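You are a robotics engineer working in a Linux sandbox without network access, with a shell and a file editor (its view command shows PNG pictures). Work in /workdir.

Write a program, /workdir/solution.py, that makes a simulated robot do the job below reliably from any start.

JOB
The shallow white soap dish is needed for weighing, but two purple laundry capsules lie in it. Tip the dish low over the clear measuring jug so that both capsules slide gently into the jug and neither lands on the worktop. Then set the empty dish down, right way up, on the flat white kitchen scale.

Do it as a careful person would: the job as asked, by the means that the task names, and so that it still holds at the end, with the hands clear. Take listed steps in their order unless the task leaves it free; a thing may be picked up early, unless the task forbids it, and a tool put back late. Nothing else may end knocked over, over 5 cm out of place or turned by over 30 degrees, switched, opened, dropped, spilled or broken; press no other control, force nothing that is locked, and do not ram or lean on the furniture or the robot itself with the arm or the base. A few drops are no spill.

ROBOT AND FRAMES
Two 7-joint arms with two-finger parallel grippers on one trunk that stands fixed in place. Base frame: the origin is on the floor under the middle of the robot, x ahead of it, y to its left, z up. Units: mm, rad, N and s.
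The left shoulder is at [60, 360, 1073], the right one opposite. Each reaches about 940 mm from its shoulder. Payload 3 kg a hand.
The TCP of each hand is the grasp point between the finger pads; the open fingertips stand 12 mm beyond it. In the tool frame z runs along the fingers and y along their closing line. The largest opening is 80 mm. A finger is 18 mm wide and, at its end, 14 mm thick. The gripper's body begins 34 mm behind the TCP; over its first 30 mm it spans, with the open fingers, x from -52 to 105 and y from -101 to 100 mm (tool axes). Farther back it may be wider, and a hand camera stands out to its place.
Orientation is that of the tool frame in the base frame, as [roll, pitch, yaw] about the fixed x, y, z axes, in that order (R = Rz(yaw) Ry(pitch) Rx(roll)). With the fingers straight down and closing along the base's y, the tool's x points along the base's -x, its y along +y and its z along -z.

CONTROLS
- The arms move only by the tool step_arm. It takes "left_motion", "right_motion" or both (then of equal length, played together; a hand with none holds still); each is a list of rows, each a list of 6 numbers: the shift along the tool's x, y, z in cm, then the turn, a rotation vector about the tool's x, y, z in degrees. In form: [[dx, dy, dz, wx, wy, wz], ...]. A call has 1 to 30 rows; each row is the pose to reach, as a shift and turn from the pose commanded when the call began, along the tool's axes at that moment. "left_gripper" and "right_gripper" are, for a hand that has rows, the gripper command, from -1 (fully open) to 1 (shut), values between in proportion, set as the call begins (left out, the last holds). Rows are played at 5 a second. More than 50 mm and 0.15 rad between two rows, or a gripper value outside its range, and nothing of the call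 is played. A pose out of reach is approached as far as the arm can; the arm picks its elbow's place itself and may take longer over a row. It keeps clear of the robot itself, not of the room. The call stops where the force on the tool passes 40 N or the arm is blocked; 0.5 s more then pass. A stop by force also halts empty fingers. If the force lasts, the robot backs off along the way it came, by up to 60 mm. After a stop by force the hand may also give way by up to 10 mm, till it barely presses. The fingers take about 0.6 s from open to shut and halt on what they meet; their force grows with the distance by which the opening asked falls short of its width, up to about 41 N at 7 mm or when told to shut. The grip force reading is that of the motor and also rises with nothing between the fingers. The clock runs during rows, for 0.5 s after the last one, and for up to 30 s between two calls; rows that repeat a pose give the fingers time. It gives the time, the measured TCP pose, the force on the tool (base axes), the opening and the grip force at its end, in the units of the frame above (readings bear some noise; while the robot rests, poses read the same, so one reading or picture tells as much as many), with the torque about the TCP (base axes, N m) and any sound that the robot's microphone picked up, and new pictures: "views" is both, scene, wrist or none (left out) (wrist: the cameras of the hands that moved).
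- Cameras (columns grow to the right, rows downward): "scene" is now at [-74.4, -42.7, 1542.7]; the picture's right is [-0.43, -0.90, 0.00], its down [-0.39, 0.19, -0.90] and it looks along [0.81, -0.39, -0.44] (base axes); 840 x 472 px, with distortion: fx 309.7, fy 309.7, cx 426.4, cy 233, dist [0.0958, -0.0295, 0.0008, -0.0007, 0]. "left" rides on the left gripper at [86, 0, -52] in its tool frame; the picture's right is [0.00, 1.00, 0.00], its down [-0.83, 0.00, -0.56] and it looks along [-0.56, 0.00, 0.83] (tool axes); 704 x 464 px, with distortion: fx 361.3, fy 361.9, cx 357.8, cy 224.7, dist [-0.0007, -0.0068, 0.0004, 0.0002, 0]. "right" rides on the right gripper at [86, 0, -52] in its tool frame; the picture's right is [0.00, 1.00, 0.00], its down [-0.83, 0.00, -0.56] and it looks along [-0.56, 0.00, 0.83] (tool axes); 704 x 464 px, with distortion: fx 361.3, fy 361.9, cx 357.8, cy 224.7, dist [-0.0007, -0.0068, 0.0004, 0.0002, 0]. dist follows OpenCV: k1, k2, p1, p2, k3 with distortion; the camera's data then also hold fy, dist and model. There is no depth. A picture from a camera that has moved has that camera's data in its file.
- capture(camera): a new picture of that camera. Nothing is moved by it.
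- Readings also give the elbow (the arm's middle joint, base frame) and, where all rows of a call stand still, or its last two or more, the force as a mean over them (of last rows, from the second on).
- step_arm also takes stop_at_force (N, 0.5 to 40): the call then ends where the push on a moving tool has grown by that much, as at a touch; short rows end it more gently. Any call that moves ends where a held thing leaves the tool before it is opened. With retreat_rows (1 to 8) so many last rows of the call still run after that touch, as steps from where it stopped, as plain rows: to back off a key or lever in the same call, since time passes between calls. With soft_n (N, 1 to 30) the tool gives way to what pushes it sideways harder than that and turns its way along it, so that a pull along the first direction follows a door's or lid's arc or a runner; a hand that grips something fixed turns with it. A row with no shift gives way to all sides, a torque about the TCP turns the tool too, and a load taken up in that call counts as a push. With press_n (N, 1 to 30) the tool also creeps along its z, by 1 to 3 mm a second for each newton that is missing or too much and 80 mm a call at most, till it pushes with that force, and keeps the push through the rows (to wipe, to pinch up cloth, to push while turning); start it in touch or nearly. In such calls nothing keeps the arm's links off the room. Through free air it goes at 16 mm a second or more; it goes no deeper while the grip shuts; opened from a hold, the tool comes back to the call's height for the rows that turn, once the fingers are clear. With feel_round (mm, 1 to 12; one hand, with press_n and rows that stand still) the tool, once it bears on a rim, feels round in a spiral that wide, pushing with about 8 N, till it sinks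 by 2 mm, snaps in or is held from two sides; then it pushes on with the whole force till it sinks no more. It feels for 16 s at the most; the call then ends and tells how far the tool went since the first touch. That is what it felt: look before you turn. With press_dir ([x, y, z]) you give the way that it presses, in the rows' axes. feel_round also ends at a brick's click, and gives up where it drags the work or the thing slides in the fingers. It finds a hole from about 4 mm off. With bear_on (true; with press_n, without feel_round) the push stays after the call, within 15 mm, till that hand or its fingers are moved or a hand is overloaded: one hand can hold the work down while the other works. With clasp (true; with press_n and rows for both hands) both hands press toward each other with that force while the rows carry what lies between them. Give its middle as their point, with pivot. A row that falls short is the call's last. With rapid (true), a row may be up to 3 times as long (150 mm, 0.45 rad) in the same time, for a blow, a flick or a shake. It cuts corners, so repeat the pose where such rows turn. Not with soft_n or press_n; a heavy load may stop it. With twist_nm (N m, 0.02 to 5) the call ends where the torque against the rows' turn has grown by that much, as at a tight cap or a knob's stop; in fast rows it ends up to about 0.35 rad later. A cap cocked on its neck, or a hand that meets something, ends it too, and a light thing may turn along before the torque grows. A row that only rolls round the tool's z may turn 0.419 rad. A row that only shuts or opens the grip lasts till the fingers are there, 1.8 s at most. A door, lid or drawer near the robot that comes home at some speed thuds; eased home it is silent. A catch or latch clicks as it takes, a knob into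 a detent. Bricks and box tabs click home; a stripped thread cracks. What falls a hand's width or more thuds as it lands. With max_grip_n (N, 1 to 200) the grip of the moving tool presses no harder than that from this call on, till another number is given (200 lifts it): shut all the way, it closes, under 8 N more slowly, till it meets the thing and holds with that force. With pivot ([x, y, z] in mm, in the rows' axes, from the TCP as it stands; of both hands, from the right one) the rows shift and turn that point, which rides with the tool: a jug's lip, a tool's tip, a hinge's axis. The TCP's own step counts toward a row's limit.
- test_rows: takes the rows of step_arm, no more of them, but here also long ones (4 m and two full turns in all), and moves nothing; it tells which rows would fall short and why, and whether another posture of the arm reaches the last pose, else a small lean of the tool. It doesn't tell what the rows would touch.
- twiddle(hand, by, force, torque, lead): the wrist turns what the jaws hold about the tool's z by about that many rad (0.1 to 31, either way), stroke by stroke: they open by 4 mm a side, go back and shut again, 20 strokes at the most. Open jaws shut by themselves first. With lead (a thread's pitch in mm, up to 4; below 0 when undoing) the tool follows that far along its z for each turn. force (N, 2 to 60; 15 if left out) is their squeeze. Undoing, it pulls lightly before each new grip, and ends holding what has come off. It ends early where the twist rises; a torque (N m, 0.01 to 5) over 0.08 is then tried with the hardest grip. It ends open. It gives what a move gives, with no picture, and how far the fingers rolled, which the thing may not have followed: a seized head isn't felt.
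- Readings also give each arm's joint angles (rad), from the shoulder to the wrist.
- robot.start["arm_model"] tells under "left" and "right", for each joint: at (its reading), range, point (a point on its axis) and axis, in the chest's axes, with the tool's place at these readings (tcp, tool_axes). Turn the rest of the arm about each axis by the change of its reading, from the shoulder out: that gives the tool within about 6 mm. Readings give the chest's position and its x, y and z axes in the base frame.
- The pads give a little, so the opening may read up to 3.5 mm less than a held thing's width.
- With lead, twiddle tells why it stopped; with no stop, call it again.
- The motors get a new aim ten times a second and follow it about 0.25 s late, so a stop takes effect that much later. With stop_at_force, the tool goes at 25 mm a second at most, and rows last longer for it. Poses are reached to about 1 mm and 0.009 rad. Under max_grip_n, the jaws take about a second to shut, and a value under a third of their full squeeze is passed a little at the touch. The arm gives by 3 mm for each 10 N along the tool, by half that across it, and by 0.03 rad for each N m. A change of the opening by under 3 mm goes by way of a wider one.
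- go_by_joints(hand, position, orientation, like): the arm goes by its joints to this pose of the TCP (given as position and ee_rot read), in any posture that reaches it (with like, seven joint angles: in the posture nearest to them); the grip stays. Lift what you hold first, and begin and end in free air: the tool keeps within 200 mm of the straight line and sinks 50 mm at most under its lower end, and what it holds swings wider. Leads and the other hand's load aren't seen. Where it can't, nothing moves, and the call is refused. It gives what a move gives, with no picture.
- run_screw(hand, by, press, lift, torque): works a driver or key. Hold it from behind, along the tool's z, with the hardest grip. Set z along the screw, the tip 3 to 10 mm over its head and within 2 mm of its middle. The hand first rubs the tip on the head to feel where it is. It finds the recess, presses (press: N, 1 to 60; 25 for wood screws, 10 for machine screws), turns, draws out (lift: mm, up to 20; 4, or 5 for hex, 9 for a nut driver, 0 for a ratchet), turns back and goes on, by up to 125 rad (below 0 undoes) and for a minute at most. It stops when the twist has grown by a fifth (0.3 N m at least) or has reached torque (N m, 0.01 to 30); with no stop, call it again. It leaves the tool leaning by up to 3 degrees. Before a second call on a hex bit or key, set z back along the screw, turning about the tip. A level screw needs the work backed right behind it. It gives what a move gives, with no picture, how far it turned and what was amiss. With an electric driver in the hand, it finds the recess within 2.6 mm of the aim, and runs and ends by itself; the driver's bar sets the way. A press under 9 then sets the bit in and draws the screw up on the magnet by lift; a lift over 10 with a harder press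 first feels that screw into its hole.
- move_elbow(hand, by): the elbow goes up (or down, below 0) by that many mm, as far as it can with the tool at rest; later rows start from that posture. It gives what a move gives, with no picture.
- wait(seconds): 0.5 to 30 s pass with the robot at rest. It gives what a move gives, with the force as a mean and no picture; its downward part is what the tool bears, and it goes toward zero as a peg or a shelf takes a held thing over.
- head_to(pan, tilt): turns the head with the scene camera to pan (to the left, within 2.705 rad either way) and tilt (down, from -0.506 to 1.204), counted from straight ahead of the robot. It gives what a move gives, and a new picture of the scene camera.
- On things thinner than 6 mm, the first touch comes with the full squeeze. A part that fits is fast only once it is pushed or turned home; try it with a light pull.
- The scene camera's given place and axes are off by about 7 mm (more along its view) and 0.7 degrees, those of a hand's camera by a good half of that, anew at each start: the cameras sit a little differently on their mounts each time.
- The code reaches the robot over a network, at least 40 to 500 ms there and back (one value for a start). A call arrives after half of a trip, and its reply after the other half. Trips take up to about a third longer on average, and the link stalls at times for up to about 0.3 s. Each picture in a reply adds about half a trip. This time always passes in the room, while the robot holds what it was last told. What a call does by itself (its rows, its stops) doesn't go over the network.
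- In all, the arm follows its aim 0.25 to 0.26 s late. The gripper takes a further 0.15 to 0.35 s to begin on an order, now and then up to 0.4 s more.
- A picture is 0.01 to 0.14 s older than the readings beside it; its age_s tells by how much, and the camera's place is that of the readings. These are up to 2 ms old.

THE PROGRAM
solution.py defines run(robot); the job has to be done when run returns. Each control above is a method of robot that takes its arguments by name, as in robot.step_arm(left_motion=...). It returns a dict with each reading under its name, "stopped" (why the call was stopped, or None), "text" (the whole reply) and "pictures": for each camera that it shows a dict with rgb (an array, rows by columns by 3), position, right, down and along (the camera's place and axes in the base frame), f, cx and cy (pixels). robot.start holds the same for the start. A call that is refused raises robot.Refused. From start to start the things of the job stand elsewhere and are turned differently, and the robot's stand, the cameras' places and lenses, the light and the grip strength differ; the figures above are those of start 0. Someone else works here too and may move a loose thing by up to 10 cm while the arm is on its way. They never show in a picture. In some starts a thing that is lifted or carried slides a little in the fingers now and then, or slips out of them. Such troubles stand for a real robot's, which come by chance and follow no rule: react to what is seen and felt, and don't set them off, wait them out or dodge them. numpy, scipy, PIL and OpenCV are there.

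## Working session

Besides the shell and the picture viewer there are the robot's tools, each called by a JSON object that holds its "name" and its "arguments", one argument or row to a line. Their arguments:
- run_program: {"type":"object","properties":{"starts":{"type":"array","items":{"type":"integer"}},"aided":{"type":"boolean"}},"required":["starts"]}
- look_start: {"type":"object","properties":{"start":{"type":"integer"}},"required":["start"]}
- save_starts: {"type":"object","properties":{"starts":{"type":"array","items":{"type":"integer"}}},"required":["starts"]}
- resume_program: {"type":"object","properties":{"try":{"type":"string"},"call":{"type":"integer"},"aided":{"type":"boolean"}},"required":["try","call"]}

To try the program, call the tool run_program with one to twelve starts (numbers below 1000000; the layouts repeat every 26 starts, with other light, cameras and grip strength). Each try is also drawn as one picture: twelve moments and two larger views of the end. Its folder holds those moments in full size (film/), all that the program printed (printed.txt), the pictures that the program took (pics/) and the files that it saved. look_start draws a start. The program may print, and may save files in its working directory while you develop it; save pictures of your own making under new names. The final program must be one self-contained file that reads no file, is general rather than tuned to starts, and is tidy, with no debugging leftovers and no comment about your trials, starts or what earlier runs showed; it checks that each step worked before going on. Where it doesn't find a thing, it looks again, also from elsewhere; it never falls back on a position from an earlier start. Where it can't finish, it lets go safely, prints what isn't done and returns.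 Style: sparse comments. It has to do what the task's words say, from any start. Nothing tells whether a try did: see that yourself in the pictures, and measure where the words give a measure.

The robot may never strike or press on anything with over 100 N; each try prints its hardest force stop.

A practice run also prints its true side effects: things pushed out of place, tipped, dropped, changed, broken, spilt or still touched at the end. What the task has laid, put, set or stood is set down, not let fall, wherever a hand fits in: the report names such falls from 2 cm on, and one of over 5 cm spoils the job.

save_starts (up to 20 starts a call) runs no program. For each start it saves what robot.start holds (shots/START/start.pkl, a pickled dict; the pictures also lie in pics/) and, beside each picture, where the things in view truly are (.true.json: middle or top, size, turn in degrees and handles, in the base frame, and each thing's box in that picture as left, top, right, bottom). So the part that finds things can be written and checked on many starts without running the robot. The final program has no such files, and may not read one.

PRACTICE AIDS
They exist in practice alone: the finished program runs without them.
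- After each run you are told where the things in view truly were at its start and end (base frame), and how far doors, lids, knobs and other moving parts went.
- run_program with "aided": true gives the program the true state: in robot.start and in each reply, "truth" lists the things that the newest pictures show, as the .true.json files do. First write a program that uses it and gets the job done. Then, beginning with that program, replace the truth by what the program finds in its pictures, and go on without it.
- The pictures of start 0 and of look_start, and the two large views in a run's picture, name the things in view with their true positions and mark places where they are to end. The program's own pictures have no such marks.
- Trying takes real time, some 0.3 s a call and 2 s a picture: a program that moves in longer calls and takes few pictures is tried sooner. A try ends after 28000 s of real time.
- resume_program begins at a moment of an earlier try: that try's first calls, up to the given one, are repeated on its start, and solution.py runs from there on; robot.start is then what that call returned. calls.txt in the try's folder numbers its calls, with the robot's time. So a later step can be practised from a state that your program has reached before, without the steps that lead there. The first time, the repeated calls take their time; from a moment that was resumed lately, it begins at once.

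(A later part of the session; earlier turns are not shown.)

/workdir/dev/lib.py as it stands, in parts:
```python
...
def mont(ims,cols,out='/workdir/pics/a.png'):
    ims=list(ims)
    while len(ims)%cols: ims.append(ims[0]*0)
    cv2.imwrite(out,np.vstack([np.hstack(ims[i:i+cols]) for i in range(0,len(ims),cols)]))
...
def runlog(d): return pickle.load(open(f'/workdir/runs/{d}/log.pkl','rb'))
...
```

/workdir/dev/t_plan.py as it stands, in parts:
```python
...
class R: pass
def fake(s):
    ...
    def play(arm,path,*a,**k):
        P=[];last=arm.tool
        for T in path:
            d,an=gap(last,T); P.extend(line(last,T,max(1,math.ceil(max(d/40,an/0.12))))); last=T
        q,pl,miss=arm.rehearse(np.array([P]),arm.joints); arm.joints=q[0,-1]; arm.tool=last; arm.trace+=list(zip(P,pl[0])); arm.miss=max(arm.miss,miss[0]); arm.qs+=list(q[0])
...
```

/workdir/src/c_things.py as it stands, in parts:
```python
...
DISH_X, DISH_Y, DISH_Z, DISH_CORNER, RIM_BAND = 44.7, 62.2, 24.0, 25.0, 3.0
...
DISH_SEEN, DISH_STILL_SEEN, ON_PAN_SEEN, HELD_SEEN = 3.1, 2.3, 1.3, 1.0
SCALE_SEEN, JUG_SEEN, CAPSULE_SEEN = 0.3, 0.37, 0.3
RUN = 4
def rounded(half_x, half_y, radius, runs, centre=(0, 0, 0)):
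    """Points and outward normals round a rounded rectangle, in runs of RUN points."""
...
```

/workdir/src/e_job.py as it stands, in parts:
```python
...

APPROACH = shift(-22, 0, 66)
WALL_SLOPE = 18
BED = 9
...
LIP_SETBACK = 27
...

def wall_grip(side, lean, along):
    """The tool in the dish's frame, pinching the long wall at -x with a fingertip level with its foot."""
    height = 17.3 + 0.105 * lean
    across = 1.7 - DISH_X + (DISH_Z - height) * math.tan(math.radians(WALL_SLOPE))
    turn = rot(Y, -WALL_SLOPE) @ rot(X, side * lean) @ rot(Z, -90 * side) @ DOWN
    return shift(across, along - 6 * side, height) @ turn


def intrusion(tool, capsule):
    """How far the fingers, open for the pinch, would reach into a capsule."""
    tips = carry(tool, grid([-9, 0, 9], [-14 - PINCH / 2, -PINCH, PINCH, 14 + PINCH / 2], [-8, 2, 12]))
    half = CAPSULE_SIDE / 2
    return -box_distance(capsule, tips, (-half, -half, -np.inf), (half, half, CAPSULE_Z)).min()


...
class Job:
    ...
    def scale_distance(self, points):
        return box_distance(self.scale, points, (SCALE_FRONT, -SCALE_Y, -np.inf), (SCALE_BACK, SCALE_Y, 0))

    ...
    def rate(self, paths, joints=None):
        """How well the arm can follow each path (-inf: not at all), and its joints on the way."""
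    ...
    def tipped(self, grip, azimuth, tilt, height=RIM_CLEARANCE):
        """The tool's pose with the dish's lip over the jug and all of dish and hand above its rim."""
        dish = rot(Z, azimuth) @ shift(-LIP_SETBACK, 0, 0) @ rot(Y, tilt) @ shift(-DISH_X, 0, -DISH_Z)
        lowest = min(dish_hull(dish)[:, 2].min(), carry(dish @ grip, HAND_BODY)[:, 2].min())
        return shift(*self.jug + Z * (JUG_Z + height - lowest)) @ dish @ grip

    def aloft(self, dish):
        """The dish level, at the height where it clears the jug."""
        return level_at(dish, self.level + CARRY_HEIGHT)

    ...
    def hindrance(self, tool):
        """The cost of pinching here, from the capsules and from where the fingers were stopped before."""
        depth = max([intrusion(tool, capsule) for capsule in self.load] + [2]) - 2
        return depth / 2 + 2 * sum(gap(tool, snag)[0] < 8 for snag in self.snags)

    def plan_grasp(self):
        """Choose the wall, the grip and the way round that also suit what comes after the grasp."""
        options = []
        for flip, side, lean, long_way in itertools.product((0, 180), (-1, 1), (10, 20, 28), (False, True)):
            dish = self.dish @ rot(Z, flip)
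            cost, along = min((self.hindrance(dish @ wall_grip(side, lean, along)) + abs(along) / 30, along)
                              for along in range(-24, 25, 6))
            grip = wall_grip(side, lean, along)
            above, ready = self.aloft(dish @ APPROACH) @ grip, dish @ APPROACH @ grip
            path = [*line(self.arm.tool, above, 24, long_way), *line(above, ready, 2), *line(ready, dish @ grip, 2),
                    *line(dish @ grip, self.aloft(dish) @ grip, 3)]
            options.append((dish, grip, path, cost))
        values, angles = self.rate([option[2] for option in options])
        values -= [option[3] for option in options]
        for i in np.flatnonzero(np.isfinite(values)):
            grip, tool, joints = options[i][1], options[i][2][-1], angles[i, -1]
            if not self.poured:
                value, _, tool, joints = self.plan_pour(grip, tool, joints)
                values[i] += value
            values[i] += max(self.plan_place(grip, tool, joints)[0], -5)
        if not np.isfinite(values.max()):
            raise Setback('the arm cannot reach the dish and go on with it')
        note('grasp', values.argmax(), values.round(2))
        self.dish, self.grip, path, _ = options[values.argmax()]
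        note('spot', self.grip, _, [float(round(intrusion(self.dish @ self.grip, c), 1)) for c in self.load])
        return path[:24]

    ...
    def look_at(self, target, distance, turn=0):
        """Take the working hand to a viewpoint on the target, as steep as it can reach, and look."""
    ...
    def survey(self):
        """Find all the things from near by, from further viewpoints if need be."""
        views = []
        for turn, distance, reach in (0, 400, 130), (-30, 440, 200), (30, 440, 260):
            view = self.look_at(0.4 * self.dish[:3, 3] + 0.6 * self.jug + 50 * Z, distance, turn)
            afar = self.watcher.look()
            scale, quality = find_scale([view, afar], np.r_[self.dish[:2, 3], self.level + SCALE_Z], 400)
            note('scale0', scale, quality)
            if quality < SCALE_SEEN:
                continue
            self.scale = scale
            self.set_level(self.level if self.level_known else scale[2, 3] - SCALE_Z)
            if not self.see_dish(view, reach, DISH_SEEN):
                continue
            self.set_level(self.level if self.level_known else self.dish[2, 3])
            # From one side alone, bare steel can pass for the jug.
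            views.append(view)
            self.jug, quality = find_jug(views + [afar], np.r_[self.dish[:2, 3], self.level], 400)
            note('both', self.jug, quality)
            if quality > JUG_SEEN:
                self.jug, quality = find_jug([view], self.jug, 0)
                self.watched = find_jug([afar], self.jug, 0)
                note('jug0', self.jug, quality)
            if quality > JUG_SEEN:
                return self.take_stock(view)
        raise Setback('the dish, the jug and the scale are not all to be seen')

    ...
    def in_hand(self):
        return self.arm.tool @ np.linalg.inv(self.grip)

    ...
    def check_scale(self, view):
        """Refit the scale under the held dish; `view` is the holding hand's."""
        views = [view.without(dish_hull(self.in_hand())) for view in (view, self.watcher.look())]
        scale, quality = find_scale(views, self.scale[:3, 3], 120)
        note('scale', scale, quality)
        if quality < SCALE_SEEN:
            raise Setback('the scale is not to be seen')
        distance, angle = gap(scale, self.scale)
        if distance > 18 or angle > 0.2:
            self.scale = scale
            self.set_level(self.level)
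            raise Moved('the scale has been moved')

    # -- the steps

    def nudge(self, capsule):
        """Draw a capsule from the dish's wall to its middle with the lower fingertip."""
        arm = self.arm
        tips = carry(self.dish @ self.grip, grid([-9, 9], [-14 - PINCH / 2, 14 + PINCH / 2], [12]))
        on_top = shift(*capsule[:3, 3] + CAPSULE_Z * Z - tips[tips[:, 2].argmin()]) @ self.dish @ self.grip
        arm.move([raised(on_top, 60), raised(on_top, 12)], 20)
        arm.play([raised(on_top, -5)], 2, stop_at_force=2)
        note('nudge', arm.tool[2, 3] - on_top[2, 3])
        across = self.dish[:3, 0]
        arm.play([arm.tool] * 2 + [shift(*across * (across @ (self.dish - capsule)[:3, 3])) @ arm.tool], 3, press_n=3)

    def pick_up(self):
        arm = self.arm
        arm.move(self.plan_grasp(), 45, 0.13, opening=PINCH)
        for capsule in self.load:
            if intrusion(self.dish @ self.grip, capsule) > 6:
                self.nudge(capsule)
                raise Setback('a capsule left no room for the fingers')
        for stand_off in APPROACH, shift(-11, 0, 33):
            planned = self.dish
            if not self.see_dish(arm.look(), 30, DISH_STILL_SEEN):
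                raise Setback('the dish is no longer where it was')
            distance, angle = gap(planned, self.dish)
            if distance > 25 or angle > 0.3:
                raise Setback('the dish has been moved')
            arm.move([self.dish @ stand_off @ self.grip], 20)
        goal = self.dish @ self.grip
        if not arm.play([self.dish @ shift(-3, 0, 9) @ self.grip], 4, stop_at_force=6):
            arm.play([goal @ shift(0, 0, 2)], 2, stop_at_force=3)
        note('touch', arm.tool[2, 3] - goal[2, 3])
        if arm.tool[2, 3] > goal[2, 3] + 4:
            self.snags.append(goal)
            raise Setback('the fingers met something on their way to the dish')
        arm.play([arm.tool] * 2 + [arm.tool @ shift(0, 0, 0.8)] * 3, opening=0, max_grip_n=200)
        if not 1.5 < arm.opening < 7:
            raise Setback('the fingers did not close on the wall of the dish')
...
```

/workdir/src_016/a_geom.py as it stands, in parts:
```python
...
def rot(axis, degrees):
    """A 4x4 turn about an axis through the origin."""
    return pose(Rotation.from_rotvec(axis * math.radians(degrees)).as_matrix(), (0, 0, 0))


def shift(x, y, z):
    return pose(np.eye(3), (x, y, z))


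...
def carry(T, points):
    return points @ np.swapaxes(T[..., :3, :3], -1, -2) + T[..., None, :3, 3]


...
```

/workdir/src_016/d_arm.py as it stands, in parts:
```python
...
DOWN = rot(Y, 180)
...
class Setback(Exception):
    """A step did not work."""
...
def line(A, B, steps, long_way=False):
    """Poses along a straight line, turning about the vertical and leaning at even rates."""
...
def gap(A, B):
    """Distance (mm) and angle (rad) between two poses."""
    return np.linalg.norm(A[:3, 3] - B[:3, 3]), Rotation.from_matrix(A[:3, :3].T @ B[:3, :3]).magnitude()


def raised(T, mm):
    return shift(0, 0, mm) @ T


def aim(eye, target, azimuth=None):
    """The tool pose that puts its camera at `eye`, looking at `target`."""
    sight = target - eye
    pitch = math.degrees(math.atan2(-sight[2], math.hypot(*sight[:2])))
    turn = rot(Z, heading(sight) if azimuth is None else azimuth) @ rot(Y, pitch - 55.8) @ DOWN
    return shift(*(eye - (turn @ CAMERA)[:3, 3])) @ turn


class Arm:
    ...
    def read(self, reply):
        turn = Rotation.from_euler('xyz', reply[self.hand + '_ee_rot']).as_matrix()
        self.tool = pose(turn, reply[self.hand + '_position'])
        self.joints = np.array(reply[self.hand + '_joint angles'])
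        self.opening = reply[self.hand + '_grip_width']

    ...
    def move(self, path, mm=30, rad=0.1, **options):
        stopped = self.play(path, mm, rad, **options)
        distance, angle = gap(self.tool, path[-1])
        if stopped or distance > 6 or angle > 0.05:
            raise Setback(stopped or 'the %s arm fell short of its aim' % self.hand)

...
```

{"name": "run_program", "arguments": {
  "starts": [51,56,57,58,59,60,61,72],
  "aided": true
}}

```text
start 51: the program ran to its end; ended at 209 s after 89 calls; force stops 0; side effects: none; picture: runs/021_start51/film.png
truly, at the start (base frame, mm): soap dish middle [622.0, -99.0, 922.0], turned 45.0 degrees; measuring jug middle [698.0, -228.0, 982.0], turned 34.0 degrees; laundry capsule middle [607.0, -115.0, 929.0], turned 45.0 degrees; laundry capsule middle [638.0, -83.0, 929.0], turned 45.0 degrees; kitchen scale pan top [819.0, -13.0, 928.0], turned -135.0 degrees
truly, at the end (base frame, mm): soap dish middle [610.0, -157.0, 922.0], turned 45.0 degrees; measuring jug middle [698.0, -227.0, 982.0], turned 34.0 degrees; laundry capsule middle [709.0, -240.0, 923.0], turned 170.0 degrees; laundry capsule middle [663.0, -227.0, 932.0], turned 157.0 degrees; kitchen scale pan top [819.0, -13.0, 928.0], turned -135.0 degrees; kitchen scale tare button middle [706.0, 22.0, 929.0], slid to -0.0 (shut 0.0, open 2.0)
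truly, parts that move: kitchen scale tare button slides from 0 (shut) to 2 (open) mm: -0 at the start, -0 to -0 on the way, -0 at the end; top laundry counter drawer slides from 0 (shut) to 475 (open) mm: 0 at the start, 0 to 0 on the way, 0 at the end; second laundry counter drawer slides from 0 (shut) to 475 (open) mm: 0 at the start, 0 to 0 on the way, 0 at the end; tap spout turns from 0 (shut) to 60 (open) degrees: 0 at the start, 0 to 0 on the way, 0 at the end
Setback: the dish is no longer where it was
Setback: the scale is not to be seen
Setback: the dish is no longer where it was
Setback: the arm cannot reach the dish and go on with it
Setback: the arm cannot reach the dish and go on with it
Setback: the arm cannot reach the dish and go on with it
Setback: the arm cannot reach the dish and go on with it
Setback: the arm cannot reach the dish and go on with it
Setback: the arm cannot reach the dish and go on with it
Setback: the arm cannot reach the dish and go on with it
Setback: the arm cannot reach the dish and go on with it
Setback: the arm cannot reach the dish and go on with it
Setback: the arm cannot reach the dish and go on with it
Setback: the arm cannot reach the dish and go on with it
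Not done: the empty dish was not seen standing on the scale.

start 56: the program ran to its end; ended at 128 s after 63 calls; force stops 0; side effects: none; picture: runs/021_start56/film.png
truly, at the start (base frame, mm): soap dish middle [675.0, -174.0, 922.0], turned 45.0 degrees; measuring jug middle [747.0, -404.0, 982.0], turned -73.0 degrees; laundry capsule middle [659.0, -190.0, 929.0], turned 45.0 degrees; laundry capsule middle [690.0, -159.0, 929.0], turned 45.0 degrees; kitchen scale pan top [871.0, -88.0, 928.0], turned -135.0 degrees; tap spout middle [603.0, -741.0, 1182.0], turned to 0.0 degrees (shut 0.0, open 60.0)
truly, at the end (base frame, mm): soap dish middle [870.0, -92.0, 940.0], turned 135.0 degrees; measuring jug middle [747.0, -404.0, 982.0], turned -73.0 degrees; laundry capsule middle [735.0, -385.0, 934.0], turned 36.0 degrees; laundry capsule middle [722.0, -365.0, 934.0], turned 36.0 degrees; kitchen scale pan top [871.0, -88.0, 928.0], turned -135.0 degrees; kitchen scale tare button middle [759.0, -53.0, 929.0], slid to -0.0 (shut 0.0, open 2.0); kitchen scale middle [858.0, -75.0, 919.0], turned -135.0 degrees
truly, parts that move: tap spout turns from 0 (shut) to 60 (open) degrees: 0 at the start, 0 to 0 on the way, 0 at the end; kitchen scale tare button slides from 0 (shut) to 2 (open) mm: -0 at the start, -0 to -0 on the way, -0 at the end; top laundry counter drawer slides from 0 (shut) to 475 (open) mm: 0 at the start, 0 to 0 on the way, 0 at the end; second laundry counter drawer slides from 0 (shut) to 475 (open) mm: 0 at the start, 0 to 0 on the way, 0 at the end; tap lever turns from 0 (shut) to 40 (open) degrees: -0 at the start, -0 to -0 on the way, -0 at the end
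Setback: the jug is not seen where it was
The capsules are in the jug and the empty dish stands on the scale.

start 57: the program ran to its end; ended at 79 s after 41 calls; force stops 0; side effects: none; picture: runs/021_start57/film.png
truly, at the start (base frame, mm): soap dish middle [498.0, 270.0, 922.0], turned 90.0 degrees; measuring jug middle [661.0, 249.0, 982.0], turned -92.0 degrees; laundry capsule middle [498.0, 248.0, 929.0], turned 90.0 degrees; laundry capsule middle [498.0, 292.0, 929.0], turned 90.0 degrees; kitchen scale pan top [576.0, 470.0, 928.0], turned -90.0 degrees
truly, at the end (base frame, mm): soap dish middle [578.0, 472.0, 940.0], turned 90.0 degrees; measuring jug middle [663.0, 249.0, 982.0], turned -92.0 degrees; laundry capsule middle [645.0, 256.0, 941.0], turned 35.0 degrees; laundry capsule middle [679.0, 277.0, 923.0], turned 36.0 degrees; kitchen scale pan top [576.0, 470.0, 928.0], turned -90.0 degrees; kitchen scale tare button middle [472.0, 415.0, 929.0], slid to -0.0 (shut 0.0, open 2.0); kitchen scale middle [558.0, 470.0, 919.0], turned -90.0 degrees
truly, parts that move: kitchen scale tare button slides from 0 (shut) to 2 (open) mm: -0 at the start, -0 to -0 on the way, -0 at the end; top laundry counter drawer slides from 0 (shut) to 475 (open) mm: 0 at the start, 0 to 0 on the way, 0 at the end; second laundry counter drawer slides from 0 (shut) to 475 (open) mm: 0 at the start, 0 to 0 on the way, 0 at the end
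Setback: the scale has been moved
The capsules are in the jug and the empty dish stands on the scale.

start 58: the program ran to its end; ended at 123 s after 63 calls; force stops 0; side effects: none; picture: runs/021_start58/film.png
truly, at the start (base frame, mm): soap dish middle [579.0, -197.0, 922.0], turned 45.0 degrees; measuring jug middle [677.0, -383.0, 982.0], turned -95.0 degrees; laundry capsule middle [564.0, -213.0, 929.0], turned 45.0 degrees; laundry capsule middle [595.0, -182.0, 929.0], turned 45.0 degrees; kitchen scale pan top [776.0, -111.0, 928.0], turned -135.0 degrees
truly, at the end (base frame, mm): soap dish middle [781.0, -110.0, 940.0], turned 135.0 degrees; measuring jug middle [677.0, -383.0, 982.0], turned -95.0 degrees; laundry capsule middle [699.0, -377.0, 923.0], turned 160.0 degrees; laundry capsule middle [661.0, -355.0, 933.0], turned 142.0 degrees; kitchen scale pan top [776.0, -111.0, 928.0], turned -135.0 degrees; kitchen scale tare button middle [664.0, -76.0, 929.0], slid to -0.0 (shut 0.0, open 2.0); kitchen scale middle [763.0, -98.0, 919.0], turned -135.0 degrees; sponge middle [869.0, -445.0, 926.0]
truly, parts that move: kitchen scale tare button slides from 0 (shut) to 2 (open) mm: -0 at the start, -0 to -0 on the way, -0 at the end; top laundry counter drawer slides from 0 (shut) to 475 (open) mm: 0 at the start, 0 to 0 on the way, 0 at the end; second laundry counter drawer slides from 0 (shut) to 475 (open) mm: 0 at the start, 0 to 0 on the way, 0 at the end; tap spout turns from 0 (shut) to 60 (open) degrees: 0 at the start, 0 to 0 on the way, 0 at the end; tap lever turns from 0 (shut) to 40 (open) degrees: -0 at the start, -0 to -0 on the way, -0 at the end
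Setback: the jug is not seen where it was
The capsules are in the jug and the empty dish stands on the scale.

start 59: the program ran to its end; ended at 91 s after 43 calls; force stops 0; side effects: none; picture: runs/021_start59/film.png
truly, at the start (base frame, mm): soap dish middle [633.0, -180.0, 922.0], turned 45.0 degrees; measuring jug middle [757.0, -361.0, 982.0], turned 11.0 degrees; laundry capsule middle [617.0, -196.0, 929.0], turned 45.0 degrees; laundry capsule middle [648.0, -165.0, 929.0], turned 45.0 degrees; kitchen scale pan top [829.0, -94.0, 928.0], turned -135.0 degrees
truly, at the end (base frame, mm): soap dish middle [830.0, -98.0, 940.0], turned 135.0 degrees; measuring jug middle [756.0, -360.0, 982.0], turned 12.0 degrees; laundry capsule middle [763.0, -370.0, 923.0], turned 172.0 degrees; laundry capsule middle [729.0, -358.0, 934.0], turned -69.0 degrees; kitchen scale pan top [829.0, -94.0, 928.0], turned -135.0 degrees; kitchen scale tare button middle [717.0, -60.0, 929.0], slid to -0.0 (shut 0.0, open 2.0); kitchen scale middle [817.0, -81.0, 919.0], turned -135.0 degrees; sponge middle [923.0, -428.0, 926.0]
truly, parts that move: kitchen scale tare button slides from 0 (shut) to 2 (open) mm: -0 at the start, -0 to -0 on the way, -0 at the end; top laundry counter drawer slides from 0 (shut) to 475 (open) mm: 0 at the start, 0 to 0 on the way, 0 at the end; second laundry counter drawer slides from 0 (shut) to 475 (open) mm: 0 at the start, 0 to 0 on the way, 0 at the end; tap spout turns from 0 (shut) to 60 (open) degrees: 0 at the start, 0 to 0 on the way, 0 at the end; tap lever turns from 0 (shut) to 40 (open) degrees: -0 at the start, -0 to -0 on the way, -0 at the end
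Setback: the dish is no longer where it was
The capsules are in the jug and the empty dish stands on the scale.

start 60: the program ran to its end; ended at 87 s after 43 calls; force stops 0; side effects: none; picture: runs/021_start60/film.png
truly, at the start (base frame, mm): soap dish middle [671.0, -178.0, 922.0], turned 45.0 degrees; measuring jug middle [777.0, -409.0, 982.0], turned -166.0 degrees; laundry capsule middle [655.0, -193.0, 929.0], turned 45.0 degrees; laundry capsule middle [687.0, -162.0, 929.0], turned 45.0 degrees; kitchen scale pan top [868.0, -91.0, 928.0], turned -135.0 degrees
truly, at the end (base frame, mm): soap dish middle [866.0, -92.0, 940.0], turned 135.0 degrees; measuring jug middle [777.0, -407.0, 982.0], turned -163.0 degrees; laundry capsule middle [821.0, -398.0, 932.0], turned 97.0 degrees; laundry capsule middle [788.0, -401.0, 923.0], turned 0.0 degrees; kitchen scale pan top [868.0, -91.0, 928.0], turned -135.0 degrees; kitchen scale tare button middle [755.0, -57.0, 929.0], slid to -0.0 (shut 0.0, open 2.0); kitchen scale middle [855.0, -79.0, 919.0], turned -135.0 degrees; sponge middle [961.0, -425.0, 926.0]
truly, parts that move: kitchen scale tare button slides from 0 (shut) to 2 (open) mm: -0 at the start, -0 to -0 on the way, -0 at the end; top laundry counter drawer slides from 0 (shut) to 475 (open) mm: 0 at the start, 0 to 0 on the way, 0 at the end; second laundry counter drawer slides from 0 (shut) to 475 (open) mm: 0 at the start, 0 to 0 on the way, 0 at the end; tap spout turns from 0 (shut) to 60 (open) degrees: 0 at the start, 0 to 0 on the way, 0 at the end; tap lever turns from 0 (shut) to 40 (open) degrees: -0 at the start, -0 to -0 on the way, -0 at the end
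Setback: the dish is no longer where it was
The capsules are in the jug and the empty dish stands on the scale.

start 61: the program ran to its end; ended at 91 s after 41 calls; force stops 0; side effects: none; picture: runs/021_start61/film.png
truly, at the start (base frame, mm): soap dish middle [585.0, -133.0, 922.0], turned 45.0 degrees; measuring jug middle [695.0, -297.0, 982.0], turned -85.0 degrees; laundry capsule middle [570.0, -149.0, 929.0], turned 45.0 degrees; laundry capsule middle [601.0, -118.0, 929.0], turned 45.0 degrees; kitchen scale pan top [782.0, -47.0, 928.0], turned -135.0 degrees; tap spout middle [568.0, -705.0, 1182.0], turned to 0.0 degrees (shut 0.0, open 60.0)
truly, at the end (base frame, mm): soap dish middle [781.0, -48.0, 940.0], turned 118.0 degrees; measuring jug middle [695.0, -296.0, 982.0], turned -85.0 degrees; laundry capsule middle [700.0, -276.0, 923.0], turned 172.0 degrees; laundry capsule middle [695.0, -262.0, 942.0], turned 114.0 degrees; kitchen scale pan top [782.0, -47.0, 928.0], turned -135.0 degrees; kitchen scale tare button middle [670.0, -12.0, 929.0], slid to -0.0 (shut 0.0, open 2.0); kitchen scale middle [769.0, -34.0, 919.0], turned -135.0 degrees
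truly, parts that move: tap spout turns from 0 (shut) to 60 (open) degrees: 0 at the start, 0 to 0 on the way, 0 at the end; kitchen scale tare button slides from 0 (shut) to 2 (open) mm: -0 at the start, -0 to -0 on the way, -0 at the end; top laundry counter drawer slides from 0 (shut) to 475 (open) mm: 0 at the start, 0 to 0 on the way, 0 at the end; second laundry counter drawer slides from 0 (shut) to 475 (open) mm: 0 at the start, 0 to 0 on the way, 0 at the end; tap lever turns from 0 (shut) to 40 (open) degrees: -0 at the start, -0 to -0 on the way, -0 at the end
Setback: the scale has been moved
The capsules are in the jug and the empty dish stands on the scale.

start 72: the program ran to its end; ended at 90 s after 43 calls; force stops 0; side effects: none; picture: runs/021_start72/film.png
truly, at the start (base frame, mm): soap dish middle [612.0, -160.0, 922.0], turned 45.0 degrees; measuring jug middle [666.0, -328.0, 982.0], turned 50.0 degrees; laundry capsule middle [597.0, -175.0, 929.0], turned 45.0 degrees; laundry capsule middle [628.0, -144.0, 929.0], turned 45.0 degrees; kitchen scale pan top [809.0, -74.0, 928.0], turned -135.0 degrees; tap spout middle [603.0, -740.0, 1182.0], turned to 0.0 degrees (shut 0.0, open 60.0)
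truly, at the end (base frame, mm): soap dish middle [813.0, -75.0, 940.0], turned 135.0 degrees; measuring jug middle [666.0, -328.0, 982.0], turned 50.0 degrees; laundry capsule middle [670.0, -345.0, 932.0], turned -143.0 degrees; laundry capsule middle [648.0, -320.0, 923.0], turned -136.0 degrees; kitchen scale pan top [809.0, -73.0, 928.0], turned -135.0 degrees; kitchen scale tare button middle [697.0, -39.0, 929.0], slid to -0.0 (shut 0.0, open 2.0); kitchen scale middle [796.0, -61.0, 919.0], turned -135.0 degrees
truly, parts that move: tap spout turns from 0 (shut) to 60 (open) degrees: 0 at the start, 0 to 0 on the way, 0 at the end; kitchen scale tare button slides from 0 (shut) to 2 (open) mm: -0 at the start, -0 to -0 on the way, -0 at the end; top laundry counter drawer slides from 0 (shut) to 475 (open) mm: 0 at the start, 0 to 0 on the way, 0 at the end; second laundry counter drawer slides from 0 (shut) to 475 (open) mm: 0 at the start, 0 to 0 on the way, 0 at the end; tap lever turns from 0 (shut) to 40 (open) degrees: -0 at the start, -0 to -0 on the way, -0 at the end
Setback: the dish is no longer where it was
The capsules are in the jug and the empty dish stands on the scale.
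```

```bash
cd /workdir/dev && python3 summ.py ../runs/021_*
```

```text
021_start51 s1.01/4 d4.7/2 j0.67/3 [t9 STAGE dish] d1.6/54 [t19 the dish is no longer where it was] s0.94/3 d4.6/2 j0.67/3 d3.6/2 d3.2/1 T-1.1 b13 w0.86/1 b12 w0.93/1 b13 b13 b13 s0.87/1 b14 s0.22/107 [t80 the scale is not to be seen] b13 b12 s1.03/3 d4.3/1 j0.68/0 state10/1673/0 d4.1/2 d1.3/94 [t122 the dish is no longer where it was] s1.01/3 d4.2/2 j0.68/1 state10/1692/0 [t136 the arm cannot reach the dish and go on with it] s1.03/3 d4.3/2 j0.68/0 state10/1659/0 [t144 the arm cannot reach the dish and go on with it] s1.02/3 d4.3/2 j0.68/1 state10/1652/0 [t151 the arm cannot reach the dish and go on with it] s1.00/3 d4.3/2 j0.68/2 state10/1697/0 [t158 the arm cannot reach the dish and go on with it] s1.00/3 d4.3/2 j0.69/2 state10/1650/0 [t165 the arm cannot reach the dish and go on with it] s1.02/3 d4.3/2 j0.69/1 state10/1649/0 [t173 the arm cannot reach the dish and go on with it] s1.01/3 d4.3/2 j0.68/2 state10/1643/0 [t180 the arm cannot reach the dish and go on with it] s1.01/4 d4.3/2 j0.69/2 state10/1725/0 [t187 the arm cannot reach the dish and go on with it] s1.01/4 d4.3/2 j0.68/2 state10/1667/0 [t194 the arm cannot reach the dish and go on with it] s1.03/3 d4.3/2 j0.69/1 state10/1654/0 [t201 the arm cannot reach the dish and go on with it] s1.00/3 d4.3/2 j0.68/2 state10/1659/0 [t209 the arm cannot reach the dish and go on with it]
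021_start56 s0.96/4 d5.0/1 j0.60/3 [t9 STAGE jug] d4.7/1 d3.6/1 T1.9 b15 w0.40/34 [t39 the jug is not seen where it was] b16 b12 s0.99/4 d5.0/1 j0.59/2 d4.7/1 d3.6/0 T1.5 b16 w1.12/1 b15 w0.99/2 b14 b14 b13 s0.88/3 b14 s0.56/3 s1.04/4 o2.9/1 j0.66/3 state11/1167/0
021_start57 s1.13/0 d4.9/1 j0.68/2 [t10 STAGE scale] d4.5/1 d3.4/1 T-0.2 b14 w1.05/1 b15 w0.97/1 b13 b13 b14 s0.90/1 [t54 the scale has been moved] b15 s0.95/1 b14 s0.80/1 s1.22/0 o3.1/2 j0.61/0 state11/1767/0
021_start58 s1.06/6 d4.5/2 j0.57/3 [t9 STAGE jug] d4.4/1 d3.7/0 T0.2 b16 w0.58/41 [t38 the jug is not seen where it was] b16 b16 s1.10/6 d4.5/1 j0.60/4 d4.4/0 d3.6/0 T0.1 b16 w0.97/1 b16 w0.97/2 b13(+4°) b12 b14 s0.98/2 b16 s0.60/3 s1.11/5 o2.7/2 j0.65/1 state11/2279/0
021_start59 s0.98/3 d4.7/1 j0.61/2 [t9 STAGE dish] d1.5/58 [t19 the dish is no longer where it was] s0.94/3 d4.6/0 j0.57/2 d4.3/1 d3.6/0 T-0.2 b16 w1.14/3 b15 w0.95/2 b15 b13 b14 s0.92/2 b14 s0.60/2 s1.01/3 o2.5/1 j0.62/1 state11/1873/0
021_start60 s1.04/3 d4.6/1 j0.61/1 [t9 STAGE dish] d1.5/43 [t19 the dish is no longer where it was] s1.02/3 d4.5/1 j0.58/2 d4.4/0 d3.5/1 T0.9 b17 w0.91/1 b17 w0.97/0 b15 b15 b15 s0.95/4 b17 s0.65/4 s1.12/3 o2.5/2 j0.70/2 state11/2174/0
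021_start61 s1.17/2 d4.7/2 j0.65/1 [t10 STAGE scale] d4.5/1 d3.5/1 T1.7 b15 w0.97/1 b15 w0.93/1 b15 b15 b16 s0.73/2 [t63 the scale has been moved] b15 s1.00/2 b14 s0.61/2 s1.23/2 o2.7/3 j0.66/4 state11/1500/0
021_start72 s0.99/1 d4.5/1 j0.49/2 [t10 STAGE dish] d1.5/119 lean10:1.6 [t19 the dish is no longer where it was] s0.95/1 d4.3/1 j0.60/3 d4.4/1 d3.6/1 T1.2 b14 w1.03/3 b14 w1.01/4 b14 b13 b12 s0.96/1 b13 s0.67/1 s1.07/2 o2.6/2 j0.58/2 state11/2249/0
```

```bash
cd /workdir/dev && grep -v "^onpan\|^leaning\|^purple" ../runs/021_start51/log.txt | cut -c1-210 | sed -n 20,100p | grep -v "T #"; cat > t_show.py <<'E'
from lib import *
d=sys.argv[1]; want=[int(x) for x in sys.argv[2:]]
L=[e for e in runlog(d) if e[0]!='note']
mont([cv2.resize(list(L[i][2]['pictures'].values())[0]['rgb'][...,2::-1],(634,418)) for i in want],2)
E
grep "T #" ../runs/021_start51/log.txt | cut -c1-50 | sed -n 10,28p
```

```text
scale0 <822.2 -13.2 924.1|0.0 0.0 -45.1> 0.94
dish <623.5 -98.4 908.7|0.0 0.0 135.0> 4.62
both [ 687.8 -235.9  908.7] 0.58
jug0 [ 688.3 -236.5  908.7] 0.67
state False False 0.00 0 [ 686.9 -234.5  908.7] 0.51 []
grasp 4 [2.71 -inf 2.98 -inf 3.26 -inf -inf -inf -inf -inf -inf -inf -inf -inf -inf -inf -inf -inf -inf -inf -inf -inf -inf -inf]
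spot <-41.8 6.0 20.2|-159.8 -26.5 -99.3> 0.00 [0.7, -2.4, 1.1]
    #10 t33.9 right n25 p[582.9, -48.9, 1106.6] q[0.47, 0.5, 0.26, 1.27, -0.44, 1.86, 0.01] w11.6 F[0.1, 0.3, 0.2]  
dish <623.3 -98.1 910.0|0.0 0.0 135.1> 3.61
    #12 t37.1 right n7 p[581.8, -49.6, 995.1] q[0.45, 0.55, 0.26, 1.48, -0.45, 1.62, 0.09] w11.6 F[-1.2, 0.3, -0.6]  
dish <623.4 -98.5 909.4|0.0 0.0 135.1> 3.25
    #14 t39.5 right n3 p[590.7, -57.0, 962.1] q[0.44, 0.59, 0.24, 1.5, -0.46, 1.56, 0.1] w11.6 F[-0.9, -0.4, -0.1]  
    #15 t41.8 right n8 p[596.0, -62.7, 940.1] q[0.44, 0.62, 0.24, 1.51, -0.48, 1.52, 0.1] w11.6 F[-0.1, -0.5, 0.1]  
    #16 t44.2 right n8 p[597.4, -65.8, 928.6] q[0.43, 0.63, 0.24, 1.52, -0.48, 1.5, 0.09] w11.5 F[-0.5, 1.0, 1.8]  
touch -1.06
    #17 t50.9 right n6 p[597.1, -65.5, 929.2] q[0.43, 0.63, 0.23, 1.53, -0.48, 1.49, 0.1] w4.1 F[-1.4, 2.0, 4.1]  
    #18 t53.7 right n10 p[599.0, -66.6, 1104.3] q[0.46, 0.51, 0.24, 1.27, -0.45, 1.84, -0.04] w3.7 F[-0.9, 1.4, -1.5]  
held <625.3 -99.6 1083.2|1.0 0.2 -44.1> 2.35 [-0.55  0.05  0.41  0.39 -1.17  0.1 ] 13.14
pour 0.79 60
    #20 t59.4 right n22 p[626.9, -333.0, 1108.3] q[0.25, -0.18, -0.21, 2.4, -0.25, 0.34, -2.29] w3.7 F[0.3, 0.4, -2.4]  
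watch [ 685.6 -234.1  908.7] 0.44 1.39 0.86
held <654.0 -297.6 1086.3|-0.4 -0.2 59.8> 1.92 [-1.71 -1.63  1.95  0.79 -1.28 -0.11] 11.83
    #23 t63.1 right n11 p[636.4, -313.2, 1142.2] q[0.26, 0.0, 0.0, 1.97, -0.73, 1.19, -2.18] w3.7 F[-0.2, -0.1, -1.8]  
watch [ 688.  -235.4  908.7] 0.48 1.37 0.93
held <649.9 -301.2 1096.6|-1.0 43.4 59.1> 2.14 [-1.62 -1.67  1.08  0.73 -0.85  0.83] 12.63
    #26 t68.8 right n20 p[658.7, -278.0, 1148.9] q[0.4, 0.33, 0.05, 1.61, -1.0, 1.74, -2.34] w3.7 F[-1.4, 0.0, -2.2]  ['heard: thud, thud']
held <657.5 -289.6 1102.8|7.1 76.4 67.2> 1.49 [-0.42 -0.12  0.9   1.11 -1.58 -0.74] 12.85
    #28 t73.6 right n17 p[631.5, -323.8, 1107.4] q[0.21, -0.17, -0.15, 2.38, -0.26, 0.35, -2.25] w3.7 F[0.9, -0.1, -1.7]  
place 1.65 75
    #29 t77.1 right n13 p[779.8, -27.1, 1109.2] q[0.51, 0.67, 0.05, 1.12, -0.61, 1.14, -1.26] w3.7 F[0.3, -0.8, -1.6]  
held <820.0 -10.9 1088.0|-0.0 -0.1 29.1> 1.73 [-1.22 -0.82  0.88  0.59 -0.97  0.13] 12.73
scale <819.7 -12.0 925.5|0.0 0.0 -45.2> 0.87
    #32 t80.4 right n7 p[783.6, -30.8, 983.4] q[0.5, 0.75, 0.02, 1.28, -0.67, 0.92, -1.14] w3.7 F[-0.6, 0.2, -2.2]  
held <822.8 -14.0 962.9|0.6 0.4 30.2> 1.65 [-0.63 -0.66 -0.17  0.53 -1.65  0.11] 13.76
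scale <864.3 83.9 915.2|0.0 0.0 44.6> 0.22
SETBACK the scale is not to be seen
    #35 t84.2 right n9 p[783.0, -30.7, 1106.5] q[0.5, 0.66, 0.05, 1.14, -0.62, 1.12, -1.27] w3.7 F[0.2, 0.1, -1.6]  
    #36 t87.4 right n12 p[596.6, -43.7, 1107.0] q[0.7, 0.58, -0.06, 1.13, -0.32, 1.91, -0.09] w3.7 F[-0.7, 0.4, -1.8]  
held <621.8 -77.8 1085.7|-0.8 0.1 -45.3> 2.24 [-0.74  0.14  0.88  0.51 -0.93  0.06] 12.67
    #38 t90.0 right n7 p[597.6, -46.1, 965.6] q[0.67, 0.63, -0.04, 1.42, -0.32, 1.58, 0.0] w3.7 F[-0.8, 0.5, -1.9]  
held <624.2 -81.3 943.8|-0.2 0.2 -45.3> 1.80 [-1.17 -1.45  1.63  0.05 -0.65  0.21] 12.33
    #40 t91.8 right n2 p[596.8, -42.8, 940.9] q[0.68, 0.65, -0.04, 1.44, -0.32, 1.53, 0.02] w3.7 F[-0.7, -0.3, -2.3]  
    #41 t93.6 right n7 p[596.6, -43.5, 930.7] q[0.67, 0.66, -0.04, 1.45, -0.32, 1.51, 0.02] w3.7 F[0.0, -0.2, -1.6] stopped in row 6 (right hand): the force on the tool changed by as much as was asked; the comm
down <623.5 -78.5 909.0|-0.0 0.1 -44.9> <623.4 -78.5 909.4|0.0 0.0 -44.9>
    #42 t95.9 right n6 p[596.9, -43.6, 932.2] q[0.67, 0.66, -0.04, 1.45, -0.32, 1.51, 0.02] w11.9 F[0.7, 0.0, 0.8]  
    #43 t97.4 right n4 p[600.7, -27.5, 957.1] q[0.69, 0.68, -0.04, 1.35, -0.32, 1.59, 0.01] w11.9 F[-0.5, 0.5, 0.4]  
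    #44 t99.6 right n7 p[601.0, -27.6, 1136.7] q[0.7, 0.65, -0.04, 0.94, -0.34, 2.0, -0.12] w11.9 F[0.5, 1.0, -0.1]  
    #45 t103.8 right n17 p[589.6, -196.0, 1261.4] q[0.42, 0.18, -0.13, 1.32, 0.02, 1.86, -0.02] w79.7 F[0.2, -0.9, 0.6]  
scale0 <822.0 -12.9 924.7|0.0 0.0 -45.3> 1.03
dish <623.0 -75.9 907.1|0.0 0.0 135.2> 4.29
both [ 685.9 -234.7  909.4] 0.56
jug0 [ 685.9 -235.6  909.4] 0.68
state True False 1672.92 0 [ 685.  -233.1  909.4] 0.48 []
grasp 9 [2.02 -inf 1.94 -inf 1.87 -inf -inf 2.21 -inf 2.31 -inf 1.96 -inf -inf -inf -inf -inf -inf -inf -inf -inf -inf -inf -inf]
spot <-41.5 -6.0 19.4|160.9 -19.0 96.4> 0.00 []
    #48 t113.7 right n30 p[580.2, -95.0, 1164.3] q[0.47, 0.09, 0.12, 1.73, -0.36, 1.39, -1.94] w12.1 F[0.5, 0.4, 1.0]  
    #49 t118.2 right n19 p[574.1, -35.0, 1106.5] q[0.46, -0.02, 0.14, 2.13, -0.37, 0.65, -3.13] w12.1 F[0.1, 0.4, 0.0]  
dish <620.2 -75.6 909.4|0.0 0.0 135.1> 4.05
    #51 t121.5 right n7 p[570.9, -35.2, 994.9] q[0.45, 0.13, 0.12, 2.24, -0.58, 0.41, -2.93] w12.1 F[0.3, 0.2, -0.1]  
dish <646.6 -70.8 916.5|0.0 0.0 135.2> 1.31
SETBACK the dish is no longer where it was
      T #22 right soap[653 -300 1100]/149/2 meas[6
      T #24 left soap[654 -295 1108]/150/45 meas[6
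      T #25 right soap[654 -295 1108]/150/45 meas[
      T #27 right soap[665 -279 1107]/151/78 meas[
      T #30 right soap[819 -13 1101]/119/1 meas[69
      T #31 left soap[819 -13 1101]/119/1 meas[698
      T #33 right soap[822 -16 975]/120/2 meas[698
      T #34 left soap[822 -16 975]/120/2 meas[698 
      T #37 right soap[621 -78 1099]/44/2 meas[698
      T #39 right soap[623 -80 957]/45/1 meas[698 
      T #46 right soap[622 -77 922]/45/0 meas[698 
      T #47 left soap[622 -77 922]/45/0 meas[698 -
      T #50 right soap[622 -77 922]/45/0 meas[698 
      T #52 right soap[610 -157 922]/45/0 meas[698
      T #58 right soap[610 -157 922]/45/0 meas[698
      T #59 left soap[610 -157 922]/45/0 meas[698 
      T #61 right soap[610 -157 922]/45/0 meas[698
      T #62 left soap[610 -157 922]/45/0 meas[698 
      T #64 right soap[610 -157 922]/45/0 meas[698
```

```bash
cd /workdir && python3 - <<'E'
p='src/e_job.py'; s=open(p).read()
def rep(a,b):
    global s
    assert s.count(a)==1,(s.count(a),a)
    s=s.replace(a,b)
rep("APPROACH = shift(-22, 0, 66)\n","""# Frames under the middle of each wall's rim, x pointing into the dish; the long walls come first.
WALLS = [rot(Z, turn) @ shift(-half, 0, 0) for turn, half in ((0, DISH_X), (180, DISH_X), (90, DISH_Y), (270, DISH_Y))]
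""")
old=s[s.index("def wall_grip"):s.index("def intrusion")]
rep(old,'''def wall_grip(wall, side, lean, along):
    """The tool in the dish's frame, pinching a wall with a fingertip level with its foot."""
    height = 17.3 + 0.105 * lean
    across = 1.7 + (DISH_Z - height) * math.tan(math.radians(WALL_SLOPE))
    turn = rot(Y, -WALL_SLOPE) @ rot(X, side * lean) @ rot(Z, -90 * side) @ DOWN
    return wall @ shift(across, along - 6 * side, height) @ turn


def gripped_wall(grip):
    return min(WALLS, key=lambda wall: (np.linalg.inv(wall) @ grip)[0, 3])


def backed(grip, mm):
    """A grip drawn back up the slope of its wall."""
    return shift(*mm * (gripped_wall(grip) @ rot(Y, -WALL_SLOPE))[:3, 2]) @ grip


''')
rep("""        dish = rot(Z, azimuth) @ shift(-LIP_SETBACK, 0, 0) @ rot(Y, tilt) @ shift(-DISH_X, 0, -DISH_Z)
""","""        lip = rot(Z, 180) @ gripped_wall(grip) @ rot(Z, 180) @ shift(0, 0, DISH_Z)
        dish = rot(Z, azimuth) @ shift(-LIP_SETBACK, 0, 0) @ rot(Y, tilt) @ np.linalg.inv(lip)
""")
old=s[s.index("        options = []\n        for flip, side"):s.index("        values, angles = self.rate([option[2]")]
rep(old,"""        dish, options = self.dish, []
        for (i, wall), side, lean, long_way in itertools.product(enumerate(WALLS), (-1, 1), (10, 20, 28), (False, True)):
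            cost, along = min((self.hindrance(dish @ wall_grip(wall, side, lean, along)) + abs(along) / 30, along)
                              for along in (range(-24, 25, 6) if i < 2 else (-6, 0, 6)))
            grip = wall_grip(wall, side, lean, along)
            ready, lifted = dish @ backed(grip, 70), self.aloft(dish) @ grip
            above = raised(ready, lifted[2, 3] - ready[2, 3])
            path = [*line(self.arm.tool, above, 24, long_way), *line(above, ready, 2), *line(ready, dish @ grip, 2),
                    *line(dish @ grip, lifted, 3)]
            options.append((grip, path, cost + 0.6 * (i >= 2)))
""")
rep("""        values, angles = self.rate([option[2] for option in options])
        values -= [option[3] for option in options]
""","""        values, angles = self.rate([path for _, path, _ in options])
        values -= [cost for _, _, cost in options]
""")
rep("grip, tool, joints = options[i][1], options[i][2][-1], angles[i, -1]","grip, tool, joints = options[i][0], options[i][1][-1], angles[i, -1]")
rep("self.dish, self.grip, path, _ = options[values.argmax()]","self.grip, path, _ = options[values.argmax()]")
rep("        across = self.dish[:3, 0]\n","        across = (self.dish @ gripped_wall(self.grip))[:3, 0]\n")
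rep("""        arm.play([arm.tool] * 2 + [shift(*across * (across @ (self.dish - capsule)[:3, 3])) @ arm.tool], 3, press_n=3)
""","""        arm.play([arm.tool] * 2 + [shift(*across * (depth + 2)) @ arm.tool], 3, press_n=3)
""")
rep('''    def nudge(self, capsule):
        """Draw a capsule from the dish's wall to its middle with the lower fingertip."""''','''    def nudge(self, capsule, depth):
        """Draw a capsule away from the dish's wall with the lower fingertip."""''')
rep("""            if intrusion(self.dish @ self.grip, capsule) > 6:
                self.nudge(capsule)
""","""            depth = intrusion(self.dish @ self.grip, capsule)
            if depth > 7:
                self.nudge(capsule, depth)
""")
rep("for stand_off in APPROACH, shift(-11, 0, 33):","for stand_off in 70, 35:")
rep("arm.move([self.dish @ stand_off @ self.grip], 20)","arm.move([self.dish @ backed(self.grip, stand_off)], 20)")
rep("[self.dish @ shift(-3, 0, 9) @ self.grip]","[self.dish @ backed(self.grip, 10)]")
rep("""        if quality < SCALE_SEEN:
            raise Setback('the scale is not to be seen')
        distance, angle = gap(scale, self.scale)
        if distance > 18 or angle > 0.2:
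""","""        distance, angle = gap(scale, self.scale)
        # Close over the scale, the dish and the hand may hide it.
        if quality < SCALE_SEEN and self.in_hand()[2, 3] > self.level + 100:
            raise Setback('the scale is not to be seen')
        if quality > SCALE_SEEN and (distance > 18 or angle > 0.2):
""")
open(p,'w').write(s)
p='src/c_things.py'; s=open(p).read()
rep("= 0.3, 0.37, 0.3","= 0.5, 0.37, 0.3")
open(p,'w').write(s)
E
cat dev/t_plan.py
```

```text
from lib import *
import e_job
from e_job import *
class R: pass
def fake(s):
    st=load(s); T=truth(s); r=R(); r.start=st; job=Job(r)
    D=T['soap dish']; job.level=910; job.dish=shift(*D['centre'][:2],910)@rot(Z,D['yaw']-90); job.jug=jug_true(T); job.scale=shift(*T['kitchen scale pan']['top'])@rot(Z,D['yaw']-90)
    job.arm,job.watcher=sorted(job.arms,key=lambda a:np.linalg.norm(a.shoulder-job.dish[:3,3]))
    def play(arm,path,*a,**k):
        P=[];last=arm.tool
        for T in path:
            d,an=gap(last,T); P.extend(line(last,T,max(1,math.ceil(max(d/40,an/0.12))))); last=T
        q,pl,miss=arm.rehearse(np.array([P]),arm.joints); arm.joints=q[0,-1]; arm.tool=last; arm.trace+=list(zip(P,pl[0])); arm.miss=max(arm.miss,miss[0]); arm.qs+=list(q[0])
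    for a in job.arms:
        a.play=lambda *x,a=a,**k: play(a,*x,**k); a.look=lambda:None; a.trace=[]; a.miss=0; a.qs=[]
    return job
if __name__=='__main__':
  for s in map(int,sys.argv[1:]):
    t=time.time(); job=fake(s); arm=job.arm; w=job.watcher
    post = w.shoulder * (1, 0.55, 0) + (230, 0, job.level + 440)
    w.play([aim(post, (2 * job.jug + job.scale[:3, 3]) / 3 + 60 * Z)])
    next(job.vantages(0.4*job.dish[:3,3]+0.6*job.jug+50*Z)); pitch=np.degrees(np.arcsin(-(arm.tool@CAMERA)[2,2]))
    got=[]; e_job.note=lambda *a:got.append(a)
    arm.play(job.plan_grasp()); arm.play([job.dish@APPROACH@job.grip,job.dish@job.grip,job.aloft(job.dish)@job.grip])
    v,az=job.plan_pour(job.grip,arm.tool,arm.joints)[:2]
    arm.play([job.tipped(job.grip,az,0,32)]+[job.tipped(job.grip,az,t) for t in range(12,85,12)]); qp=arm.joints; arm.play([job.tipped(job.grip,az,t,32) for t in range(72,-1,-12)])
    v2,yaw=job.plan_place(job.grip,arm.tool,arm.joints)
    d=job.scale@rot(Z,yaw); arm.play([job.aloft(d)@job.grip,d@job.grip])
    i=got[0][1]; Q=np.array(arm.qs)
    print(s,arm.hand[0],'pitch %.0f'%pitch,'flip%d side%d lean%d way%d'%(i//12,i//6%2,i//2%3,i%2),'%.2f'%got[0][2].max(),'n',np.isfinite(got[0][2]).sum(),'pour %.2f'%v,az,'place %.2f'%v2,yaw,'miss %.3f %.3f'%(arm.miss,w.miss),'slack %.2f q4 %.2f'%(np.minimum(Q-arm.low,arm.high-Q).min(),Q[:,3].min()),flush=True)
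```

```bash
cd /workdir && python3 - <<'E'
p='src/e_job.py'; s=open(p).read()
def rep(a,b):
    global s
    assert s.count(a)==1,(s.count(a),a)
    s=s.replace(a,b)
rep("shift(*across * (depth + 2))","shift(*14 * across)")
rep("def nudge(self, capsule, depth):","def nudge(self, capsule):")
rep("""            depth = intrusion(self.dish @ self.grip, capsule)
            if depth > 7:
                self.nudge(capsule, depth)
""","""            if intrusion(self.dish @ self.grip, capsule) > 7:
                self.nudge(capsule)
""")
open(p,'w').write(s)
E
cd dev && cat > t_plan2.py <<'E'
from t_plan import *
from multiprocessing import Pool
def f(s):
    rng=np.random.default_rng(s); job0=None; out=[]
    for n in range(int(os.environ.get('N',7))):
        job=fake(s); arm=job.arm; w=job.watcher
        post = w.shoulder * (1, 0.55, 0) + (230, 0, job.level + 440)
        w.play([aim(post, (2 * job.jug + job.scale[:3, 3]) / 3 + 60 * Z)])
        home=job.dish
        while n:
            a=rng.uniform(0,7); d=rng.uniform(30,100); job.dish=home@shift(d*np.cos(a),d*np.sin(a),0)@rot(Z,rng.uniform(-25,25))
            rim=carry(job.dish,rounded(DISH_X,DISH_Y,DISH_CORNER,12,15*Z)[0])
            if np.linalg.norm((rim-job.jug)[:,:2],axis=1).min()>52 and job.scale_distance(rim).min()>2 and (np.linalg.inv(home)@job.dish)[0,3]>-40: break
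        job.load=[job.dish@shift(0,y,BED) for y in (-22,22)]
        job.look_at(0.4*job.dish[:3,3]+0.6*job.jug+50*Z,400)
        got=[]; e_job.note=lambda *a:got.append(a); t=time.time()
        try: job.plan_grasp(); i=got[0][1]; out.append('%s%.1f'%('LLSS'[i//12],got[0][2].max()))
        except Setback: out.append('NONE(j%.0f s%.0f)'%(np.linalg.norm((job.dish[:3,3]-job.jug)[:2]),job.scale_distance(rim).min()))
    return '%d %s %.1fs'%(s,' '.join(out),time.time()-t)
if __name__=='__main__':
    with Pool(2) as p:
        for r in p.imap(f,range(26)): print(r,flush=True)
E
OMP_NUM_THREADS=1 timeout 570 python3 t_plan2.py
```

```text
0 L4.3 L4.3 L4.1 L4.0 L3.2 L4.4 L4.2 1.4s
1 L4.4 L4.1 NONE(j101 s80) L4.1 L4.4 L4.3 L4.3 1.4s
2 L4.0 L2.3 L4.1 L3.9 L3.5 L4.0 L3.8 1.3s
3 L4.5 L4.8 L4.4 L4.7 L4.8 L4.7 L4.8 1.2s
4 L4.8 L4.9 L4.8 L5.0 L4.7 L4.9 L4.8 1.5s
5 L4.3 L4.0 L3.8 S0.6 L4.5 L4.3 L4.5 1.3s
6 L4.7 L4.9 L4.9 L4.9 L4.4 L4.8 L4.4 1.7s
7 L4.8 L4.8 L4.4 L4.7 L5.1 L4.6 L4.6 1.6s
8 L4.8 L4.9 L5.0 L4.8 L5.0 L5.1 L4.8 2.1s
9 L4.0 L3.8 L4.1 L3.8 L4.2 L4.0 L4.5 1.2s
10 L4.9 L5.0 L4.8 L5.1 L5.0 L5.0 L4.6 1.9s
11 L4.9 L4.3 L4.3 L4.8 L4.9 S2.2 S1.4 0.5s
12 L4.8 L5.0 L4.4 L5.0 L4.7 L4.6 L5.0 0.5s
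13 L5.0 L4.6 L5.0 L5.0 L5.0 L5.1 L5.1 1.5s
14 L4.4 L4.8 L4.2 L4.8 L4.6 L4.7 L4.1 1.1s
15 L4.6 L4.3 NONE(j105 s27) L4.2 S2.0 S2.4 L4.7 1.1s
16 L4.8 S2.3 L4.8 L3.8 L4.4 L4.9 L4.8 1.5s
17 L4.5 L4.8 L4.1 L4.8 L4.9 L4.8 L5.0 1.2s
18 L4.5 L4.4 L4.8 L4.4 L4.3 L4.4 L4.4 2.2s
19 L4.2 L4.4 L4.2 L3.8 L4.7 L4.2 L4.1 1.3s
20 L4.5 L4.4 NONE(j98 s100) L4.4 L4.5 L4.2 L4.6 2.0s
21 L4.7 L5.0 L5.0 L5.0 L4.9 L4.9 L4.9 1.8s
22 L4.7 L4.3 L5.0 S2.8 L4.7 L4.7 L5.0 2.2s
23 L4.3 L4.5 L4.3 L4.7 L4.2 L4.5 L4.6 1.4s
24 L4.8 L4.5 L4.5 S2.3 L4.5 L4.8 L4.6 1.7s
25 L3.3 L3.4 L3.6 L3.3 L3.5 L3.4 S1.6 0.3s
```

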